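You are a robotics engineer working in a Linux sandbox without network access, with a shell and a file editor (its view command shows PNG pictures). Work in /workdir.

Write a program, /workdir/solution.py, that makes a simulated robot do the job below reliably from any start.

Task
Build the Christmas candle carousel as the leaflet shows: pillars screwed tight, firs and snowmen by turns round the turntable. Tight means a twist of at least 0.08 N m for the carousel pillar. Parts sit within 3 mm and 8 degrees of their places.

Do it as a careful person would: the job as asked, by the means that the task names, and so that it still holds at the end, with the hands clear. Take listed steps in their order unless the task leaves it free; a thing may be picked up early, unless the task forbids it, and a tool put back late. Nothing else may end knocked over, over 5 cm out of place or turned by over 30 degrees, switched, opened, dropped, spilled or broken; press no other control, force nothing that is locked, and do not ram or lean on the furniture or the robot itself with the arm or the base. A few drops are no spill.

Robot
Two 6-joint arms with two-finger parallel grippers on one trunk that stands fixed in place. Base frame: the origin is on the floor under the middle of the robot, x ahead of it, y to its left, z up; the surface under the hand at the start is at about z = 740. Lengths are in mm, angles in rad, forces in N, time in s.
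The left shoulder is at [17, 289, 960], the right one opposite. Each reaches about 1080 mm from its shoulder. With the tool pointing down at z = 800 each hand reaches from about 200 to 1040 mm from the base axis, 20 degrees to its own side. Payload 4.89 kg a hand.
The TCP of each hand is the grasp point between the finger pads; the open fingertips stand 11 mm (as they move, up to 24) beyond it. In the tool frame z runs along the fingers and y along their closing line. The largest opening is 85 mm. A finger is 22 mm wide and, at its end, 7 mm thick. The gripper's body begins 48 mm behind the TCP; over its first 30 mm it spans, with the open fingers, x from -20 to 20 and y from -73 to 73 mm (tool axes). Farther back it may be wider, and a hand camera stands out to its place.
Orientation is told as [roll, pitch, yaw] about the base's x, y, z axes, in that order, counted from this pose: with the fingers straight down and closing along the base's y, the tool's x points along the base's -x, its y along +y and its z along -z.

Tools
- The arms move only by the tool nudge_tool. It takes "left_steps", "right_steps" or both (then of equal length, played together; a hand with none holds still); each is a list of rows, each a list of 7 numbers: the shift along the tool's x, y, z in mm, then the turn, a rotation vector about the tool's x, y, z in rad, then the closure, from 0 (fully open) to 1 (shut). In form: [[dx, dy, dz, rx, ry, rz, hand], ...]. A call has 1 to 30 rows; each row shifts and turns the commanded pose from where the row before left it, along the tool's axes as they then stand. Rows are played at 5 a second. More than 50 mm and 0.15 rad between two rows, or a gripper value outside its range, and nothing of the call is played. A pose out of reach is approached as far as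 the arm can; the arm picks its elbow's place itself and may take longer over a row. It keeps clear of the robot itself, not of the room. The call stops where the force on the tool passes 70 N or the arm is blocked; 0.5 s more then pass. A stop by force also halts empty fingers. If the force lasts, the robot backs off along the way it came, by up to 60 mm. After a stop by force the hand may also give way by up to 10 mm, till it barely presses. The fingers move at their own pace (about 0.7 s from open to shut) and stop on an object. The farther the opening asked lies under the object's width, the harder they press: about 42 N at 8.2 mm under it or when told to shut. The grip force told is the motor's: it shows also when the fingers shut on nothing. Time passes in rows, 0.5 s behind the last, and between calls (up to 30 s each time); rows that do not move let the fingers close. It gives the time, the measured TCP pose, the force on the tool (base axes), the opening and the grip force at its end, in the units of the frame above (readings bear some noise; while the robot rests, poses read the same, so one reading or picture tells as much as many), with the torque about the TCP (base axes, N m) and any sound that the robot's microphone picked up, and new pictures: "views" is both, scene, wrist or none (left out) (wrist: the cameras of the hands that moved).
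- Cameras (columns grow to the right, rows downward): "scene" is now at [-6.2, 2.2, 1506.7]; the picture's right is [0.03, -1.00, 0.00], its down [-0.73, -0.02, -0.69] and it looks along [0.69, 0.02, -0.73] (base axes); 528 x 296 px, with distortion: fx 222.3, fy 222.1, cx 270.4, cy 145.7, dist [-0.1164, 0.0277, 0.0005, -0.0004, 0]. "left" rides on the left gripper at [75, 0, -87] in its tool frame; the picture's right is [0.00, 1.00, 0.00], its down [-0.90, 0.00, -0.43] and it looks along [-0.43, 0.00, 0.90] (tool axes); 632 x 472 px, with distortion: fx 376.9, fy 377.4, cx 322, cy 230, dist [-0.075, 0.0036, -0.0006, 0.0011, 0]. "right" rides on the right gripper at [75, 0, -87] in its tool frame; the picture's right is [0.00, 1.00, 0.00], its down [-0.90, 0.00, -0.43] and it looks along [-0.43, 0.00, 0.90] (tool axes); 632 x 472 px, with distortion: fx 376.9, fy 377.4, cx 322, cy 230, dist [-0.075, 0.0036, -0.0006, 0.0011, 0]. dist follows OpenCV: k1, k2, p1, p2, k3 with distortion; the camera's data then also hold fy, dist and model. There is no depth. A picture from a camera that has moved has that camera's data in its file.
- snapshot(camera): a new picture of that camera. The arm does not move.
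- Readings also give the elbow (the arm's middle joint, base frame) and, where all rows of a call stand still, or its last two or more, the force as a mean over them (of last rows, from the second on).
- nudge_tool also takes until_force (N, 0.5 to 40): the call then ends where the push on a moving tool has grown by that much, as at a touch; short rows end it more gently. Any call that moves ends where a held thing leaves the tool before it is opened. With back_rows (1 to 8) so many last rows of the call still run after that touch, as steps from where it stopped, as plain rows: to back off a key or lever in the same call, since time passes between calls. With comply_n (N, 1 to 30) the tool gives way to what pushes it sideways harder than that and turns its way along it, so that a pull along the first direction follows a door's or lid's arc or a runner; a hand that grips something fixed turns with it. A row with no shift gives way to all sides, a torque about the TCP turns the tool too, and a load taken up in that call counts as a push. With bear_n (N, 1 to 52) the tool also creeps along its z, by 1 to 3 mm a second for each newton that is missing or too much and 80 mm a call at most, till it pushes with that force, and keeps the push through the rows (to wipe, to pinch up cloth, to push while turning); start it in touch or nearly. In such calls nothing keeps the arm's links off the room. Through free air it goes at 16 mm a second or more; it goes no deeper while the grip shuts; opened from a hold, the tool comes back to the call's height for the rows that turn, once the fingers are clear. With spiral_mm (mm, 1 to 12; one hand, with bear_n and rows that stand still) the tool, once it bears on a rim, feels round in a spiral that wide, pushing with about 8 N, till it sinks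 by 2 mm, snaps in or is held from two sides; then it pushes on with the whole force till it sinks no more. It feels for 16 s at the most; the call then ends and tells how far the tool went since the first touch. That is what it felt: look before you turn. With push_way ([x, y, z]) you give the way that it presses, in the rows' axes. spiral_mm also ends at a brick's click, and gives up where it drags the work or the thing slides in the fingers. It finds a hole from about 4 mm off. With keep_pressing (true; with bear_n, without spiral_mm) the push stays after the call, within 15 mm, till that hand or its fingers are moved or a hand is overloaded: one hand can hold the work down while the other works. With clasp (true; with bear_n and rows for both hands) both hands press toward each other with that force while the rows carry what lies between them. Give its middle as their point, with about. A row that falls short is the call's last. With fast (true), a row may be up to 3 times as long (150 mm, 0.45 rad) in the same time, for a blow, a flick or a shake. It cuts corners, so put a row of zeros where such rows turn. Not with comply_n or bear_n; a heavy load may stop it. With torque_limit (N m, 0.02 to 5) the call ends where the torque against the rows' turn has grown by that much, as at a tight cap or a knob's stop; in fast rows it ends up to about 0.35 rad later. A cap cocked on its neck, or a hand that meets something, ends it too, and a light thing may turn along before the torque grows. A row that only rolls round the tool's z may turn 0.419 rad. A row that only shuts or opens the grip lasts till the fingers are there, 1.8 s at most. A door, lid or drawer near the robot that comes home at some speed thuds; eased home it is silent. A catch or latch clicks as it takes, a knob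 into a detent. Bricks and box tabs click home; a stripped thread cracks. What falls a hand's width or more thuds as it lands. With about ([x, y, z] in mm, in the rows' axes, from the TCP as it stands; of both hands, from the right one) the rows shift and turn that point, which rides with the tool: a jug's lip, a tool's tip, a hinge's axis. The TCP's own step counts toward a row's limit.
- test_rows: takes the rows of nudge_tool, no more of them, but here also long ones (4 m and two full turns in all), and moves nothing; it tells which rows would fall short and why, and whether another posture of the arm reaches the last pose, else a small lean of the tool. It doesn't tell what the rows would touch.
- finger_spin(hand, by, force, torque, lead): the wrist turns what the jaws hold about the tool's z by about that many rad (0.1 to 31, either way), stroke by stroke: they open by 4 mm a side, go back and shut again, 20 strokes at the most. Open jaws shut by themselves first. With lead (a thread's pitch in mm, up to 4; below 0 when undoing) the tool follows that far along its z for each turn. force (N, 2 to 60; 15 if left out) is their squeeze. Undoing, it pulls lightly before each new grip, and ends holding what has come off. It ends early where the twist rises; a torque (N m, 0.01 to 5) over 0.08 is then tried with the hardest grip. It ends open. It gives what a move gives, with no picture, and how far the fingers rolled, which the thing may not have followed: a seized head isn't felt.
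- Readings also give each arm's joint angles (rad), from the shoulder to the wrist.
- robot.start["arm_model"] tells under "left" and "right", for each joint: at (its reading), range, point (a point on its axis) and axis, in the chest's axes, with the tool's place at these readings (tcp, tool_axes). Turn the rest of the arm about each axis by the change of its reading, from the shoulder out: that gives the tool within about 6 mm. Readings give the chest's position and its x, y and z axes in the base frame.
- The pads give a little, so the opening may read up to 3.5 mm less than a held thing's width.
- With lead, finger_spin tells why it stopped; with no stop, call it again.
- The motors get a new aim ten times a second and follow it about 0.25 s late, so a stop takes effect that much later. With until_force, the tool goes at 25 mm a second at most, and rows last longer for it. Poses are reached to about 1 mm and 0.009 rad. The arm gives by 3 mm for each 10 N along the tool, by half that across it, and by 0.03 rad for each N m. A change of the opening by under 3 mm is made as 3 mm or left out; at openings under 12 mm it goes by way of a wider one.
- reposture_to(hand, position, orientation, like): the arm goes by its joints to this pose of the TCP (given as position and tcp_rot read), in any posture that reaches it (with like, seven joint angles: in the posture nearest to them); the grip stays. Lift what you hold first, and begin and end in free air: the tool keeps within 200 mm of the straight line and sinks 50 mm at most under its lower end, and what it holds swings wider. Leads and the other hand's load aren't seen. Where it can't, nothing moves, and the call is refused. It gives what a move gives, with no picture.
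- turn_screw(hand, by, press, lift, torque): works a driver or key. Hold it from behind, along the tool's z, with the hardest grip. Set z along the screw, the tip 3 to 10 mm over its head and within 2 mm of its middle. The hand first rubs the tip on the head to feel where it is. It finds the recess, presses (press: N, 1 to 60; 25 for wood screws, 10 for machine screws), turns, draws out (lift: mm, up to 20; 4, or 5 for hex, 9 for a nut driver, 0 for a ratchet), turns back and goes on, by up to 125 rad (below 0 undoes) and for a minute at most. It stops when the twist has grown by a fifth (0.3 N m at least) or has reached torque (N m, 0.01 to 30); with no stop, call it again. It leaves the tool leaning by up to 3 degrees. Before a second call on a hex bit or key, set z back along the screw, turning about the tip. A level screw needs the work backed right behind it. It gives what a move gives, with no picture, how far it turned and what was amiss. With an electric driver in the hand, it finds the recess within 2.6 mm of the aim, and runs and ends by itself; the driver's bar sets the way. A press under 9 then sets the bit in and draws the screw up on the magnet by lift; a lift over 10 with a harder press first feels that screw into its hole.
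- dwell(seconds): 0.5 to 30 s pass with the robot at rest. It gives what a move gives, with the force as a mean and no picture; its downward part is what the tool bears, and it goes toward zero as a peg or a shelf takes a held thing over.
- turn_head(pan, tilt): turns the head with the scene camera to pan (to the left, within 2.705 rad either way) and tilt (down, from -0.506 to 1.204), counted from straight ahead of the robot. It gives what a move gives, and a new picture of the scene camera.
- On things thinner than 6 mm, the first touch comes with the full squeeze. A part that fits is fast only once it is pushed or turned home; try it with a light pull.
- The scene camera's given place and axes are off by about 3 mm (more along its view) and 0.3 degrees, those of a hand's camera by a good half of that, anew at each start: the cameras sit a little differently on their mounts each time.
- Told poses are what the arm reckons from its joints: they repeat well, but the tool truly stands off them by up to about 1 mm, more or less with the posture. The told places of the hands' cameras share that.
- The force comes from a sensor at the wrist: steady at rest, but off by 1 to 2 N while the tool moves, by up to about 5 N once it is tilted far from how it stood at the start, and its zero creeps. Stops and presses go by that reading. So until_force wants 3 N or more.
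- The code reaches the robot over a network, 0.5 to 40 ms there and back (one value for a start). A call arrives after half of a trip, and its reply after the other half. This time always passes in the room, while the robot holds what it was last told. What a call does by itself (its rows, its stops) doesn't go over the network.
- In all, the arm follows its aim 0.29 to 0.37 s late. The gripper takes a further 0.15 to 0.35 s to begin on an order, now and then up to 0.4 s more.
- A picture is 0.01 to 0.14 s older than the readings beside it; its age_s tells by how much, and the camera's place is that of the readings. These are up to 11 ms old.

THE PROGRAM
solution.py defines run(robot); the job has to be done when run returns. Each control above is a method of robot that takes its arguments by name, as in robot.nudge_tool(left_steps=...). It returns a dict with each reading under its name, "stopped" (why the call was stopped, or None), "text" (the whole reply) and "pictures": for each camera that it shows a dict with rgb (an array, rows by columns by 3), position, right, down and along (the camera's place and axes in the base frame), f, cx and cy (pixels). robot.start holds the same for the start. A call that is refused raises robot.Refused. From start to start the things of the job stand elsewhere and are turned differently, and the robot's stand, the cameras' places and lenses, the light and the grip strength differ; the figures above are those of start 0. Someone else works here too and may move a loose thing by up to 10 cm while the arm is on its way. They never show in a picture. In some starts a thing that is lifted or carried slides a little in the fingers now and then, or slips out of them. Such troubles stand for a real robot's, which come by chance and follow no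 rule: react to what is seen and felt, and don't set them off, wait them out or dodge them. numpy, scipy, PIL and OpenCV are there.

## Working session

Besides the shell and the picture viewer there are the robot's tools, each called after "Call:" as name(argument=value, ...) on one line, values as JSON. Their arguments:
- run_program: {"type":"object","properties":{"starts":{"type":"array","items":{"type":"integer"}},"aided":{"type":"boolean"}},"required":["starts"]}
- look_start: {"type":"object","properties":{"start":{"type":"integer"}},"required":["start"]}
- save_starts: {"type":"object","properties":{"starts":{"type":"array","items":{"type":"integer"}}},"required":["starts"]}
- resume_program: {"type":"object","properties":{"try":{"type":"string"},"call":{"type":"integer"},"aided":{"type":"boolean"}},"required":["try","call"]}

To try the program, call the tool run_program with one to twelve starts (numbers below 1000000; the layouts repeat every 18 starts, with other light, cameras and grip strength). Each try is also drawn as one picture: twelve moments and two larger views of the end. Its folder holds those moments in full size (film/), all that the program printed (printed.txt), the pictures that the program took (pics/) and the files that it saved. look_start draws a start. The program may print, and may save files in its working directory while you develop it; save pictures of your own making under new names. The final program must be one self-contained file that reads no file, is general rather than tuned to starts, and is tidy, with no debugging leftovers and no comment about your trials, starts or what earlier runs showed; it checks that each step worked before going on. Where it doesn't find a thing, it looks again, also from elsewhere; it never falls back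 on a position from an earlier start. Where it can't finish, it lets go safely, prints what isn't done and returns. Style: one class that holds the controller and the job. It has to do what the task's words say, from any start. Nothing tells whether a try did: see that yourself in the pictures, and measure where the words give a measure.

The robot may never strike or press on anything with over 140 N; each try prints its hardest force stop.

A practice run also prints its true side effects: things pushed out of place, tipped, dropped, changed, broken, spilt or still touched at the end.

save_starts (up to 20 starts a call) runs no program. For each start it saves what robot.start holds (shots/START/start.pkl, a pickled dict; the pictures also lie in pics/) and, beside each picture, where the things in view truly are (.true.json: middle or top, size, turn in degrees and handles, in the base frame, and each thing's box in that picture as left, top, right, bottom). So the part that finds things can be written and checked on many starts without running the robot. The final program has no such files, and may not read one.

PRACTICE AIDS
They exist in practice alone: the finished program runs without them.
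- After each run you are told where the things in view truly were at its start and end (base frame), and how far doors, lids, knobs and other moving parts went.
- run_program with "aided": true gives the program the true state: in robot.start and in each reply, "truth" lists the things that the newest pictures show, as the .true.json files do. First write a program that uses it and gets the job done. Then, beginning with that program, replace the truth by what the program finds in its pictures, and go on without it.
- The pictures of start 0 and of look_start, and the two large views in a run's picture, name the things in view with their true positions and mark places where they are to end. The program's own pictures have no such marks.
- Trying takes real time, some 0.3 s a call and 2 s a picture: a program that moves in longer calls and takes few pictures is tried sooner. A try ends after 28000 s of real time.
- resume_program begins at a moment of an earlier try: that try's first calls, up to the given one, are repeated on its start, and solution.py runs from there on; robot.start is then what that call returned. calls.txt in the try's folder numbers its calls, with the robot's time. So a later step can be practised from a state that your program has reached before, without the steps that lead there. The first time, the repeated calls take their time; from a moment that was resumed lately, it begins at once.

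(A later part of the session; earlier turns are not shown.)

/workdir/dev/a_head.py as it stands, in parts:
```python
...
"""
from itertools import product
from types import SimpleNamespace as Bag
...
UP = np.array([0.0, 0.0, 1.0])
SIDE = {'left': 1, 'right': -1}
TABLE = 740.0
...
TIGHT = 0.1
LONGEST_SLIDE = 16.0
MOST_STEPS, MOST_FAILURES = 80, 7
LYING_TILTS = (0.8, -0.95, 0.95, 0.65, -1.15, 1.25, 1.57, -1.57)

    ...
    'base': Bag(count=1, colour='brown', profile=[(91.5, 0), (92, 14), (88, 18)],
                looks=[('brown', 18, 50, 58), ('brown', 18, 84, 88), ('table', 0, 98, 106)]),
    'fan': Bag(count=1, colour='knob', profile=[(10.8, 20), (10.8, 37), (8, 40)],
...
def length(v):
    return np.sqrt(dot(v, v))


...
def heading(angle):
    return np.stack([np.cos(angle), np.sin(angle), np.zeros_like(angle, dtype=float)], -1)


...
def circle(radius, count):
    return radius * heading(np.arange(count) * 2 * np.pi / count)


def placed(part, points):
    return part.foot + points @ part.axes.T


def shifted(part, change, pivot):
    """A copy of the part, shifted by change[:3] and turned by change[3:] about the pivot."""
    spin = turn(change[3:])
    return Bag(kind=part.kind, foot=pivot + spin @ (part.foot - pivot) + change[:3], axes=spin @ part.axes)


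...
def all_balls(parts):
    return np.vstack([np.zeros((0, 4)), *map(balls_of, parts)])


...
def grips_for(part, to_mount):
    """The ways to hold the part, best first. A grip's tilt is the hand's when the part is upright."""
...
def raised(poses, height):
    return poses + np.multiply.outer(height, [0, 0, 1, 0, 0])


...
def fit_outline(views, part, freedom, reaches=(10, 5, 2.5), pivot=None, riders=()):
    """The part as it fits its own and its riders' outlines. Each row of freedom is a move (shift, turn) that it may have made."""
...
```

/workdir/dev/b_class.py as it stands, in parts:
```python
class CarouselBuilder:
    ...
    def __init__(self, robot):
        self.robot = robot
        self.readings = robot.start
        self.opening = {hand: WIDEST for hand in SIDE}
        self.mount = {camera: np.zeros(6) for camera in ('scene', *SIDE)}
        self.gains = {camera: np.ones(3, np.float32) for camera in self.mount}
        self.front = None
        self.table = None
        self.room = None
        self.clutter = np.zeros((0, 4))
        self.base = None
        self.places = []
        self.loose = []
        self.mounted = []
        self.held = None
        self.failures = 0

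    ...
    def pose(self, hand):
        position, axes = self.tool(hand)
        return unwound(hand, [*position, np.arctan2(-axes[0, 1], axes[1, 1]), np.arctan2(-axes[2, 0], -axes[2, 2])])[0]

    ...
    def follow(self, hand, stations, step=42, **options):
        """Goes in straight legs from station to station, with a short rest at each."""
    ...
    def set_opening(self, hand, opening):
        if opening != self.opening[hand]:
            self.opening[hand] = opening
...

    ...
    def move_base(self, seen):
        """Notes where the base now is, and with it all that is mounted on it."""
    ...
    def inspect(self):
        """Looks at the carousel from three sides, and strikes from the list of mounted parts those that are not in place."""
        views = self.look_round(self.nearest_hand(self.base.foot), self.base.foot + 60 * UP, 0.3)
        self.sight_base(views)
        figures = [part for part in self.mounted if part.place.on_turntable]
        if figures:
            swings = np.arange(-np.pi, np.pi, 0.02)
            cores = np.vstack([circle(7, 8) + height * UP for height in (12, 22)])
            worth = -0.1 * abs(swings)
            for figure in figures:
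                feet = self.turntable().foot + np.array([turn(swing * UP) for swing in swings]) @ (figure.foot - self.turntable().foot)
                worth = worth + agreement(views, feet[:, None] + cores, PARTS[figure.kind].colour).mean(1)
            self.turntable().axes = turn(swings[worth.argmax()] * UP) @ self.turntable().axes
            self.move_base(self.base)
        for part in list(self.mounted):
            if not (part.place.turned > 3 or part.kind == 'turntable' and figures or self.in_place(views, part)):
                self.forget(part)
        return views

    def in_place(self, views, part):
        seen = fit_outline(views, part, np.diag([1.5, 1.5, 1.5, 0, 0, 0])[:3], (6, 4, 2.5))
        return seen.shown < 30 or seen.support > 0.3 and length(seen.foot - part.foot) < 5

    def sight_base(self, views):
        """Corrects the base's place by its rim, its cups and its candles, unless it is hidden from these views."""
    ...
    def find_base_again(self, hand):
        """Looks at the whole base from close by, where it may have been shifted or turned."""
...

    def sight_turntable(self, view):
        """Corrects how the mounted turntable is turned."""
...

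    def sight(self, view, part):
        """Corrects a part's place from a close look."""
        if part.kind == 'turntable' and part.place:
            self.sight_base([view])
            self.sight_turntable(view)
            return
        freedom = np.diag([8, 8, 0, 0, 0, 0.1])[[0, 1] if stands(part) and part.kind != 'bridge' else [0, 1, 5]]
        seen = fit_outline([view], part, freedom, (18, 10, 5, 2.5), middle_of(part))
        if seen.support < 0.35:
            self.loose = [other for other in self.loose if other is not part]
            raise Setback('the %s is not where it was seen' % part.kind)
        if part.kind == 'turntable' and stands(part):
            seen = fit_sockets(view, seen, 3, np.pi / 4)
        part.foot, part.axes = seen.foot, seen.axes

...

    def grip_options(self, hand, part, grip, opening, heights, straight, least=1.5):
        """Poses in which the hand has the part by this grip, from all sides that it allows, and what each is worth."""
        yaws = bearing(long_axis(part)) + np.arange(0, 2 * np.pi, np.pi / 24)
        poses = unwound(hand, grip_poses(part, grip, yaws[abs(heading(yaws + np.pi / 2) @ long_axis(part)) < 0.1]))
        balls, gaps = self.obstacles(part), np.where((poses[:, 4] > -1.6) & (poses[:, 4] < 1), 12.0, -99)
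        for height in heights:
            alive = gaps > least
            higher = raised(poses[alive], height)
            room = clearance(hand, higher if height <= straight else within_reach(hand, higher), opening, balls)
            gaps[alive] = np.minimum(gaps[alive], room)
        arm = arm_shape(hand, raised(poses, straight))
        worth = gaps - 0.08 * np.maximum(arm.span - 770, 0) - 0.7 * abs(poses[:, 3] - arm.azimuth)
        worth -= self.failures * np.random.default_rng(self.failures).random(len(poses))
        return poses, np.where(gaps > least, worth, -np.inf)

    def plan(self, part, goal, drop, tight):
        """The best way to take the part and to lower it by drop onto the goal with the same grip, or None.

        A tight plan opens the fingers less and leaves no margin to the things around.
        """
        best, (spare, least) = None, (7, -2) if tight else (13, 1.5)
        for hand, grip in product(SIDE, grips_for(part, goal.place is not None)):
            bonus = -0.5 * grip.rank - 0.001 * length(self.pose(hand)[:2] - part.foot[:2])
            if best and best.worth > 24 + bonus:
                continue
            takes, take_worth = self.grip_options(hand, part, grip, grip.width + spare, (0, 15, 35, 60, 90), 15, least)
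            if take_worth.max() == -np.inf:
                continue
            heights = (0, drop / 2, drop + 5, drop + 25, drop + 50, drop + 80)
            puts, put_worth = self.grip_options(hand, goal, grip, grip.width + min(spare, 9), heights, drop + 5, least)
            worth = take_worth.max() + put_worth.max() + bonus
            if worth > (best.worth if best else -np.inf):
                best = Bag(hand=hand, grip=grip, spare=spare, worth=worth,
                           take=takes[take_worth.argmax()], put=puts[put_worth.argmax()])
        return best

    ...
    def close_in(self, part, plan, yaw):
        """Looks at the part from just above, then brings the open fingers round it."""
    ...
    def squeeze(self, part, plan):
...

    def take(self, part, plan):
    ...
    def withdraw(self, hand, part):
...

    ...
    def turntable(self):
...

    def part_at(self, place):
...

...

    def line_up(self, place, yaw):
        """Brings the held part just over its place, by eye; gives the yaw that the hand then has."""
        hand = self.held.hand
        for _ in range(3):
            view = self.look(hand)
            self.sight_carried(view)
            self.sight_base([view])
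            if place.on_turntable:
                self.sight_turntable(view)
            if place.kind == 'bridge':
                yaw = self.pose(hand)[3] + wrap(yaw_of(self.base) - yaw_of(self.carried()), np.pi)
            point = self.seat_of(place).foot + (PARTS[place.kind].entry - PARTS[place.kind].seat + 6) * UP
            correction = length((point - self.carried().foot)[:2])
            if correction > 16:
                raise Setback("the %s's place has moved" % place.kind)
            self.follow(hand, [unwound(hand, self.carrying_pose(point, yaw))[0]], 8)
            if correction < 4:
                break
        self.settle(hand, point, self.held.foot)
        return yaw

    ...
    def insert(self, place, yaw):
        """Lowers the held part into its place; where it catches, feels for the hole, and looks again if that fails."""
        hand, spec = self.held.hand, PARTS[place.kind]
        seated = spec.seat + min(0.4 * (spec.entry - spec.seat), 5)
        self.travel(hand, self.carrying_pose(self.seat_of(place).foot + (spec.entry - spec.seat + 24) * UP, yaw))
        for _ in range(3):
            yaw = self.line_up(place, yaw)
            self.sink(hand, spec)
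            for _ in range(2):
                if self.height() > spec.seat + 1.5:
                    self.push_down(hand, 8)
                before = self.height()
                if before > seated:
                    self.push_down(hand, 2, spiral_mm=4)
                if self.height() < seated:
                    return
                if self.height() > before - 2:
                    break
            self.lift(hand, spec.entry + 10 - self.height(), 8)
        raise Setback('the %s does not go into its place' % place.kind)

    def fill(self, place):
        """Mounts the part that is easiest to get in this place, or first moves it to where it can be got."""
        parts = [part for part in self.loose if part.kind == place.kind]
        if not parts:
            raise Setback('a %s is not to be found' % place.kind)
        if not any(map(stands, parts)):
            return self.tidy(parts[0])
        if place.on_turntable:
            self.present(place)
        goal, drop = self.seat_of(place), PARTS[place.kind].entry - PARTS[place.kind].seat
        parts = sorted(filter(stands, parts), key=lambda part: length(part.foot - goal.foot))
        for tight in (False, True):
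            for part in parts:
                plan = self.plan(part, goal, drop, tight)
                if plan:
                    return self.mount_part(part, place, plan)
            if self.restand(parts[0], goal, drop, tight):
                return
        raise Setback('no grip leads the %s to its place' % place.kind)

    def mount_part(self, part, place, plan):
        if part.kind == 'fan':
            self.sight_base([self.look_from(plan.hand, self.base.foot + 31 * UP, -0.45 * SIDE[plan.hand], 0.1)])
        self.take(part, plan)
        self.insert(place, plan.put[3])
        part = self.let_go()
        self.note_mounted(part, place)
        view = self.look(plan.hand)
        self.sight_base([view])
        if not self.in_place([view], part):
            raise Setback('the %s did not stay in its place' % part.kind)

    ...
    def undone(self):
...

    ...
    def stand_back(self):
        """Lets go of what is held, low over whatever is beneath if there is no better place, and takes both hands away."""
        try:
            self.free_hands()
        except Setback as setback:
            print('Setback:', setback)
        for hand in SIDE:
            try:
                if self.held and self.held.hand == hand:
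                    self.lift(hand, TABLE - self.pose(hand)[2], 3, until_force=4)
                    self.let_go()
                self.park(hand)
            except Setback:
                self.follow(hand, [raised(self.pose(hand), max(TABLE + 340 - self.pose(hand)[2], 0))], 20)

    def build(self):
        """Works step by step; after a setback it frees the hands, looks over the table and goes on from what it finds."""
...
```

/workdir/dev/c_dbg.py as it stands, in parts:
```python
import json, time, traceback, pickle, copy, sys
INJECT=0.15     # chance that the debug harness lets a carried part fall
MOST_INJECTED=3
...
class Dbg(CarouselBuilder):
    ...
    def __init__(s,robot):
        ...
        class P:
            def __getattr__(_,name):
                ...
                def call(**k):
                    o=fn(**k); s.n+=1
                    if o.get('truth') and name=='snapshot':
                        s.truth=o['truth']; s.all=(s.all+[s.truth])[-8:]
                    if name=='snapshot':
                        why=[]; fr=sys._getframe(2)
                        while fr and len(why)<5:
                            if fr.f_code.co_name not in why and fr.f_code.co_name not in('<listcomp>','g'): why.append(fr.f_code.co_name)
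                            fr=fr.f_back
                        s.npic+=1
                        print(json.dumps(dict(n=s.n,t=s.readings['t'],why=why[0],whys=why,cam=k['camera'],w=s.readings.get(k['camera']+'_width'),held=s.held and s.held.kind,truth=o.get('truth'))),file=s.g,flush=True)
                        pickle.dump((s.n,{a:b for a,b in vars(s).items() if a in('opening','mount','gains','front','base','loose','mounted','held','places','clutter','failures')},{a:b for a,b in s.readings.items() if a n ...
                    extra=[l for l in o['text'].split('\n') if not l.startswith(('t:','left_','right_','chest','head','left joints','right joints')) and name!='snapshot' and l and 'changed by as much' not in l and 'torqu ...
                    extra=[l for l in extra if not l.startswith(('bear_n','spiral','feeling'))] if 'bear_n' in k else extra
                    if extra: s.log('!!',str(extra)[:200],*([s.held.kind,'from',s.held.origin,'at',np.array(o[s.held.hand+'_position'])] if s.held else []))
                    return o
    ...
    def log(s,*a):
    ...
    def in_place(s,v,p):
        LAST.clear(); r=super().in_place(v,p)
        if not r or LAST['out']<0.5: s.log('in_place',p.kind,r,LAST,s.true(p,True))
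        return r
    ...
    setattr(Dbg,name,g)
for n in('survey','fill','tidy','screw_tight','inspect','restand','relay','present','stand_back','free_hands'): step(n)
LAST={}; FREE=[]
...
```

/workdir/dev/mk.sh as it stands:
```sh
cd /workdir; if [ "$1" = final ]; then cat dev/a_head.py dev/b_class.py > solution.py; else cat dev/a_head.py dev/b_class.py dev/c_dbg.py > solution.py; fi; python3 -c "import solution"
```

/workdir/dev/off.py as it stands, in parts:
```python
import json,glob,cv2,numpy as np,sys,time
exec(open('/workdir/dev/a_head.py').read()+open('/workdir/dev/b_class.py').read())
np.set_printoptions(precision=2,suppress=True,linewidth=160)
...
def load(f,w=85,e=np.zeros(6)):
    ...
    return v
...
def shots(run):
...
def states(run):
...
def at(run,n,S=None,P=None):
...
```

```bash
cd /workdir; python3 - <<'EOF'
a=open('dev/a_head.py').read()
a=a.replace("""                looks=[('brown', 18, 50, 58), ('brown', 18, 84, 88), ('table', 0, 98, 106)]),""",
"""                looks=[('brown', 18, 50, 58), ('brown', 18, 84, 88), ('table', 0, 98, 106)],
                grip=26, reach=19, width=24.3, tilts=(0, 0.15)),""")
a=a.replace("LONGEST_SLIDE = 16.0\n","LONGEST_SLIDE = 16.0\nBASE_SHIFT = 30.0\n")
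open('dev/a_head.py','w').write(a)
b=open('dev/b_class.py').read()
def rep(old,new):
    global b
    assert b.count(old)==1,(b.count(old),old)
    b=b.replace(old,new)
rep("        self.base = None\n","        self.base = None\n        self.base_drawn = False\n")
rep("""and figures or self.in_place(views, part)):""","""and figures or self.in_place(views, part) > 0.3):""")
rep("""    def in_place(self, views, part):
        seen = fit_outline(views, part, np.diag([1.5, 1.5, 1.5, 0, 0, 0])[:3], (6, 4, 2.5))
        return seen.shown < 30 or seen.support > 0.3 and length(seen.foot - part.foot) < 5
""","""    def in_place(self, views, part):
        \"\"\"The share of the mounted part's outline that shows where it should; 1 if the part is hidden.\"\"\"
        seen = fit_outline(views, part, np.diag([1.5, 1.5, 1.5, 0, 0, 0])[:3], (6, 4, 2.5))
        return 1 if seen.shown < 30 else seen.support * (length(seen.foot - part.foot) < 5)
""")
rep("""        if part.kind == 'turntable' and part.place:
            self.sight_base([view])
            self.sight_turntable(view)
            return
""","""        if part.kind == 'base':
            return self.sight_base([view])
        if part is self.turntable():
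            self.sight_base([view])
            return self.sight_turntable(view)
""")
rep("straight, least=1.5):","straight, least=1):")
rep("""    def plan(self, part, goal, drop, tight):""","""    def put_options(self, hand, goal, grip, drop, spare=9, least=1):
        heights = (0, drop / 2, drop + 5, drop + 25, drop + 50, drop + 80)
        return self.grip_options(hand, goal, grip, grip.width + min(spare, 9), heights, drop + 5, least)

    def plan(self, part, goal, drop, tight):""")
rep("else (13, 1.5)","else (13, 1)")
rep("""            heights = (0, drop / 2, drop + 5, drop + 25, drop + 50, drop + 80)
            puts, put_worth = self.grip_options(hand, goal, grip, grip.width + min(spare, 9), heights, drop + 5, least)
""","""            puts, put_worth = self.put_options(hand, goal, grip, drop, spare, least)
""")
rep('''    def line_up(self, place, yaw):
        """Brings the held part just over its place, by eye; gives the yaw that the hand then has."""''',
'''    def line_up(self, place, yaw, aside):
        """Brings the held part by eye just over its place, or that much aside; gives the yaw that the hand then has."""''')
rep("PARTS[place.kind].seat + 6) * UP\n","PARTS[place.kind].seat + 6) * UP + aside\n")
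rep("""where it catches, feels for the hole, and looks again if that fails.""","""where it catches, feels for the hole, then looks again and aims aside.""")
rep("""        for _ in range(3):
            yaw = self.line_up(place, yaw)
""","""        for aside in (np.zeros(3), np.zeros(3), *circle(1.6, 4)):
            yaw = self.line_up(place, yaw, aside)
""")
rep("""        parts = sorted(filter(stands, parts), key""","""        reached = (self.put_options(hand, goal, grip, drop)[1].max() > -np.inf for hand in SIDE for grip in grips_for(goal, True))
        if not (self.base_drawn or any(reached)) and self.draw_base_nearer():
            return
        parts = sorted(filter(stands, parts), key""")
rep("""    def mount_part(self, part, place, plan):""",'''    def draw_base_nearer(self):
        """Slides the base a little toward the robot by an empty cup; tells whether it could."""
        around = np.vstack([self.clutter, all_balls(self.loose)])
        cups = [place for place in self.undone()[::-1] if place.kind == 'candle']
        for shift, place in product(BASE_SHIFT * heading(np.pi + np.array([0, 0.6, -0.6])), cups):
            cup = Bag(kind='base', foot=placed(self.base, place.offset * [1, 1, 0]), axes=self.base.axes, place=None)
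            gap = (length(around[:, :2] - (self.base.foot + shift)[:2]) - around[:, 3]).min()
            plan = gap > 97 and self.plan(cup, cup, 0, False)
            if plan:
                self.close_in(cup, plan, plan.take[3])
                self.squeeze(cup, plan)
                self.base_drawn = True
                self.follow(plan.hand, [self.pose(plan.hand) + np.r_[shift, 0, 0]], 3)
                self.move_base(shifted(self.base, np.r_[shift, 0, 0, 0], self.base.foot))
                self.set_opening(plan.hand, plan.grip.width + 9)
                self.withdraw(plan.hand, cup)
                self.find_base_again(plan.hand)
                return True
        return False

    def mount_part(self, part, place, plan):''')
rep("""        if not self.in_place([view], part):
            raise""","""        if self.undone() and self.in_place([view], part) < 0.5:
            self.inspect()
        if not self.part_at(place):
            raise""")
rep("""            except Setback:
                self.follow(hand, [raised(self.pose(hand), max(TABLE + 340 - self.pose(hand)[2], 0))], 20)
""","""            except Setback:
                with suppress(Setback):
                    self.follow(hand, [raised(self.pose(hand), max(TABLE + 340 - self.pose(hand)[2], 0))], 20)
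""")
open('dev/b_class.py','w').write(b)
a=open('dev/a_head.py').read().replace("from itertools import product","from contextlib import suppress\nfrom itertools import product"); open('dev/a_head.py','w').write(a)
c=open('dev/c_dbg.py').read()
c=c.replace("if not r or LAST['out']<0.5: s.log('in_place',p.kind,r,","if r<0.55: s.log('in_place',p.kind,float(r),").replace("'stand_back','free_hands')","'stand_back','free_hands','draw_base_nearer')").replace("'clutter','failures')","'clutter','failures','base_drawn')")
c=c.replace("INJECT=0.15 ","INJECT=0.0  ")
open('dev/c_dbg.py','w').write(c)
EOF
sh dev/mk.sh; cat > /tmp/p.py <<'EOF'
exec(open('/workdir/dev/off.py').read())
run='017_start53'; S=states(run); P=shots(run); n=[q for q in P if q>=552][0]
b,v=at(run,n,S,P); b.table,b.room=pickle.load(open('/workdir/runs/'+run+'/room.pkl','rb'))
for f in('close_in','squeeze','follow','set_opening','withdraw','find_base_again','mount_part'): setattr(b,f,lambda *a,f=f,**k: print(f,[x for x in a if not isinstance(x,Bag) or hasattr(x,'worth')]))
t=time.time(); b.fill(b.undone()[0]); print(b.base.foot,time.time()-t); b.fill(b.undone()[0]); print(time.time()-t)
EOF
python3 /tmp/p.py; grep -n "^INJECT\|^MODE" solution.py
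```

```text
close_in [namespace(hand='right', grip=namespace(height=26, offset=0, width=24.3, tilt=0.15, rank=1, in_tool=array([ 0.,  0., 19.])), spare=13, worth=np.float64(6.538790407370033), take=array([809.66,  11.85, 784.84,   0.26,   0.15]), put=array([809.66,  11.85, 784.84,   0.26,   0.15])), np.float64(0.26179938779914946)]
squeeze [namespace(hand='right', grip=namespace(height=26, offset=0, width=24.3, tilt=0.15, rank=1, in_tool=array([ 0.,  0., 19.])), spare=13, worth=np.float64(6.538790407370033), take=array([809.66,  11.85, 784.84,   0.26,   0.15]), put=array([809.66,  11.85, 784.84,   0.26,   0.15]))]
follow ['right', [array([ 451.1, -500.7, 1079.1,    0. ,    0. ])], 3]
set_opening ['right', 33.3]
withdraw ['right']
find_base_again ['right']
[838.15  58.16 740.05] 0.2840726375579834
mount_part [namespace(hand='left', grip=namespace(height=42, offset=0, width=15.6, tilt=0.1, rank=0, in_tool=array([ 0.,  0., 12.])), spare=13, worth=np.float64(11.829948250546742), take=array([664.05, -76.77, 793.94,  -0.65,   0.1 ]), put=array([882.61,   2.87, 811.99,  -0.39,   0.1 ]))]
0.9565281867980957
1602:INJECT=0.0      # chance that the debug harness lets a carried part fall
1604:MODE='full'
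```

```bash
cd /workdir; ls dev; wc -l dev/a_head.py dev/b_class.py dev/c_dbg.py solution.py; cat dev/mk.sh; grep -n "INJECT\|MODE" dev/c_dbg.py | head
```

```text
a_head.py
b_class.py
ba0.py
base0.py
btest.py
c1.py
c_dbg.py
col.py
e1.py
e2.py
e3.py
e4.py
e5.py
e6.py
e7.py
e8.py
eR0.npy
geo.py
ins.py
k0.py
lg.sh
m0.png
m1.png
m2.png
mk.sh
mo.py
mont.py
moves.py
o.png
o2.png
off.py
old_a1.py
old_a2.py
old_b1.py
old_b2.py
old_c2.py
pf.py
plantest.py
prof.py
racktest.py
rel.py
side.py
slides.py
stest.py
stocktest.py
v0.py
v1.py
v2.py
v3.py
vis0.py
x0.py
   693 dev/a_head.py
   905 dev/b_class.py
   157 dev/c_dbg.py
  1755 solution.py
  3510 total
cd /workdir; if [ "$1" = final ]; then cat dev/a_head.py dev/b_class.py > solution.py; else cat dev/a_head.py dev/b_class.py dev/c_dbg.py > solution.py; fi; python3 -c "import solution"
4:INJECT=0.0      # chance that the debug harness lets a carried part fall
5:MOST_INJECTED=3
6:MODE='full'
98:                P=np.vstack([leg(hand,a,b,30,.135) for a,b in zip(st,st[1:])]); k=s.rng.integers(1,max(2,int(len(P)*(0.6 if MODE=='drops' else 1))))
99:                s.play(hand,s.steps_through(hand,P[:k])); c=s.carried(); s.log('INJECT',c.kind,c.foot); s.injected+=1
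104:        s.inj_ok=s.injected<MOST_INJECTED and s.rng.random()<INJECT*{'fan':.5}.get(part.kind,1)
132:    for kind in b.rng.permutation(['pillar','candle','fir','snowman','finial','turntable','candle','pillar','bridge'])[:MOST_INJECTED]:
154:    try: drops(b) if MODE=='drops' else b.build()
```

```bash
cd /workdir; cat dev/c_dbg.py
```

```text
import json, time, traceback, pickle, copy, sys
INJECT=0.0      # chance that the debug harness lets a carried part fall
MOST_INJECTED=3
MODE='full'
class Dbg(CarouselBuilder):
    LIMIT=12
    def __init__(s,robot):
        super().__init__(robot); s.f=open('log.txt','w'); s.depth=0; s.truth=[]; s.n=0; s.all=[]; s.bad=0; s.npic=0; s.g=open('pics.jsonl','w'); s.states=open('states.pkl','wb'); s.why=''
        s.rng=np.random.default_rng(int(abs(robot.start['pictures']['scene']['rgb'].astype(int).sum()))); s.injected=0; s.inj_ok=False
        class P:
            def __getattr__(_,name):
                fn=getattr(robot,name)
                if name in('start','Refused'): return fn
                def call(**k):
                    o=fn(**k); s.n+=1
                    if o.get('truth') and name=='snapshot':
                        s.truth=o['truth']; s.all=(s.all+[s.truth])[-8:]
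                    if name=='snapshot':
                        why=[]; fr=sys._getframe(2)
                        while fr and len(why)<5:
                            if fr.f_code.co_name not in why and fr.f_code.co_name not in('<listcomp>','g'): why.append(fr.f_code.co_name)
                            fr=fr.f_back
                        s.npic+=1
                        print(json.dumps(dict(n=s.n,t=s.readings['t'],why=why[0],whys=why,cam=k['camera'],w=s.readings.get(k['camera']+'_width'),held=s.held and s.held.kind,truth=o.get('truth'))),file=s.g,flush=True)
                        pickle.dump((s.n,{a:b for a,b in vars(s).items() if a in('opening','mount','gains','front','base','loose','mounted','held','places','clutter','failures','base_drawn')},{a:b for a,b in s.readings.items() if a not in('pictures','text','truth')}),s.states); s.states.flush()
                    extra=[l for l in o['text'].split('\n') if not l.startswith(('t:','left_','right_','chest','head','left joints','right joints')) and name!='snapshot' and l and 'changed by as much' not in l and 'torque grew' not in l]
                    extra=[l for l in extra if not l.startswith(('bear_n','spiral','feeling'))] if 'bear_n' in k else extra
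                    if extra: s.log('!!',str(extra)[:200],*([s.held.kind,'from',s.held.origin,'at',np.array(o[s.held.hand+'_position'])] if s.held else []))
                    return o
                return call
        s.robot=P()
    def log(s,*a):
        print(f'{s.n:4d} {s.readings["t"]:6.1f}','  '*s.depth,*[np.round(x,1 if isinstance(x,np.ndarray) else 2).tolist() if isinstance(x,(np.ndarray,float,np.floating)) else x for x in a],file=s.f,flush=True)
    def true(s,p,wide=False):
        T=[t for tr in (s.all[-3:][::-1] if wide else [s.truth]) for t in tr if p.kind in t['name']]
        if not T: return ''
        mid=placed(p,RINGS[p.kind][-1,0,2]/2*UP); t=min(T,key=lambda t:length(np.array(t['centre'])-mid))
        return f"true d{np.round(np.array(t['centre'])-mid,1).tolist()} z{t['foot_top_z'][0]} tilt{t['tilt']} yaw{t['yaw']}"
    def sight(s,v,p):
        a=p.foot.copy(); LAST.clear()
        try: super().sight(v,p)
        finally: s.log('sight',p.kind,p.foot,'moved',p.foot-a,LAST,s.true(p))
    def sight_base(s,v):
        a=s.base.foot.copy(); y=yaw_of(s.base); LAST.clear()
        try: return super().sight_base(v)
        finally: s.log('base',s.base.foot,np.degrees(yaw_of(s.base)),'moved',s.base.foot-a,np.degrees(yaw_of(s.base)-y),LAST)
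    def sight_carried(s,v,*k):
        LAST.clear()
        try: return super().sight_carried(v,*k)
        finally: s.log('held',s.held.kind,'d',s.carried().foot-s.carried(s.held.as_taken).foot,'w',s.readings[s.held.hand+'_width'],LAST,s.true(s.carried()))
    def sight_turntable(s,v):
        t=s.turntable(); y=yaw_of(t); LAST.clear()
        try: super().sight_turntable(v)
        finally: s.log('sockets',np.degrees(wrap(yaw_of(t)-y)),np.degrees(yaw_of(t)),LAST,s.true(t))
    def settle(s,h,point,it):
        n=s.n; super().settle(h,point,it); p,A=s.tool(h); s.log('settle',s.n-n,point-p-A@it)
    def sink(s,h,spec):
        super().sink(h,spec); s.log('sink',s.held.kind,s.height(),'seat',spec.seat,'entry',spec.entry)
    def push_down(s,h,rows,**k):
        a=s.carried().foot; super().push_down(h,rows,**k); s.log('feel' if k else 'push',s.held.kind,s.height(),s.carried().foot-a)
    def twist(s,sw,angle,pace,**k):
        f=s.readings[sw.hand+'_force'][2]; r=super().twist(sw,angle,pace,**k)
        if angle>0: s.log('twist',angle,r,'press',f,s.readings[sw.hand+'_ft_torque'][2])
        return r
    def torque(s,h):
        r=super().torque(h); s.log('torque',r); return r
    def plan(s,*a):
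        t=time.time(); r=super().plan(*a); s.log('plan',a[0].kind,a[0].foot,'tight'*a[3],r and (r.hand,r.grip.tilt,r.grip.height,r.grip.offset,round(float(r.worth),1),np.round([*r.take[3:],*r.put[3:]],2).tolist()),time.time()-t); return r
    def plan_sweep(s,*a):
        r=super().plan_sweep(*a); s.log('sweep',r.hand,r.grip.tilt,r.low,r.high); return r
    def take_stock(s,v):
        r=super().take_stock(v)
        def err(p): return int(min([length(np.array(t['centre'][:2])-placed(p,RINGS[p.kind][-1,0,2]/2*UP)[:2]) for T in s.all for t in T if p.kind in t['name']],default=-1))
        s.log('stock',len(v),r,' '.join(f'{p.kind[:4]}({p.foot[0]:.0f},{p.foot[1]:.0f},{p.foot[2]:.0f})e{err(p)}' for p in s.loose if err(p)>6 or p.foot[2]>741),len(s.clutter),'lacking',s.lacking())
        pickle.dump((s.table,s.room),open('room.pkl','wb')); return r
    def calibrate(s,h):
        LAST.clear(); r=super().calibrate(h); s.log('calib',h,s.mount[h][:3],s.mount[h][3:]*1e3,s.base.foot,LAST); return r
    def search(s,v,kind):
        T={t['name']:t for tr in s.all for t in tr if kind in t['name']}
        s.log('search',kind,[(np.round(t['centre']).astype(int).tolist(),t['tilt']) for t in T.values()]); t=time.time(); s.depth+=1
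        try: return super().search(v,kind)
        finally: s.depth-=1
    def identify(s,kind,spot):
        FREE.clear(); r=super().identify(kind,spot); p=FREE[-1]
        s.log('identify',kind,spot,r,'mid',middle_of(p),'lean',np.degrees(lean_of(p)),'bearing',np.degrees(bearing(long_axis(p))),'sup',p.support,s.true(p,True)); return r
    def in_place(s,v,p):
        LAST.clear(); r=super().in_place(v,p)
        if r<0.55: s.log('in_place',p.kind,float(r),LAST,s.true(p,True))
        return r
    def move_clear(s,hand,goal):
        if s.held and s.held.hand==hand and s.inj_ok:
            s.inj_ok=False
            g=within_reach(hand,unwound(hand,goal))[0]; load=balls_of(s.held)
            st=s.route(hand,s.pose(hand),g,s.readings[hand+'_width'],np.vstack([load,load-np.r_[LONGEST_SLIDE*s.tool(hand)[1][2],0]]))
            if st is not None:
                P=np.vstack([leg(hand,a,b,30,.135) for a,b in zip(st,st[1:])]); k=s.rng.integers(1,max(2,int(len(P)*(0.6 if MODE=='drops' else 1))))
                s.play(hand,s.steps_through(hand,P[:k])); c=s.carried(); s.log('INJECT',c.kind,c.foot); s.injected+=1
                s.held=None; s.set_opening(hand,s.readings[hand+'_width']+12); s.play(hand,[np.zeros(6)]*3); s.set_opening(hand,0)
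                raise Setback('the %s slipped out'%c.kind)
        return super().move_clear(hand,goal)
    def mount_part(s,part,place,plan):
        s.inj_ok=s.injected<MOST_INJECTED and s.rng.random()<INJECT*{'fan':.5}.get(part.kind,1)
        try: return super().mount_part(part,place,plan)
        finally: s.inj_ok=False
def step(name):
    def g(s,*a):
        s.log('STEP',name,getattr(a[0],'kind','') if a else ''); s.depth+=1
        try: return getattr(CarouselBuilder,name)(s,*a)
        except Setback as e:
            if not hasattr(e,'told'):
                e.told=True; s.log('SETBACK',e); s.bad+=1
                if s.bad>=s.LIMIT+s.injected: raise RuntimeError('too many setbacks')
            raise
        finally: s.depth-=1
    setattr(Dbg,name,g)
for n in('survey','fill','tidy','screw_tight','inspect','restand','relay','present','stand_back','free_hands','draw_base_nearer'): step(n)
LAST={}; FREE=[]
def spy(name):
    fn=globals()[name]
    def g(*a,**k):
        r=fn(*a,**k)
        if name=='fit_freely': FREE.append(r); return r
        LAST[name[4:7]]=max(round(float(r.support),2),LAST.get(name[4:7],0))
        if hasattr(r,'shown'): LAST['n'+name[4]]=int(r.shown)
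        return r
    globals()[name]=g
for n in('fit_outline','fit_cups','fit_sockets','fit_freely'): spy(n)
def drops(b):
    b.survey(); b.places=b.list_places()
    for kind in b.rng.permutation(['pillar','candle','fir','snowman','finial','turntable','candle','pillar','bridge'])[:MOST_INJECTED]:
        for attempt in range(4):
            try:
                if attempt: b.free_hands(); b.survey()
                else:
                    part=[p for p in b.loose if p.kind==kind and stands(p)][0]
                    goal=[b.seat_of(q) for q in b.places if q.kind==('candle' if kind in('fir','snowman') else kind)][0]; goal.kind=kind
                    plan=b.plan(part,goal,10,False)
                    if not plan: break
                    b.log('STEP drop',kind); b.take(part,plan); b.inj_ok=True
                    b.travel(plan.hand,raised(plan.put,60+b.rng.random()*60))
                for p in list(b.loose):
                    if not stands(p) or length(balls_of(p)[:,:2]-b.base.foot[:2]).min()<85: b.tidy(p)
                for p in list(b.loose):
                    if not stands(p): b.tidy(p)
                break
            except Setback as e:
                if not hasattr(e,'told'): b.log('SETBACK',e)
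            except IndexError: break
    b.stand_back()
def run(robot):
    b=Dbg(robot)
    try: drops(b) if MODE=='drops' else b.build()
    except Exception as e:
        b.log('FAILED',traceback.format_exc()[-900:]); print('FAILED',repr(e))
    b.log('END')
```

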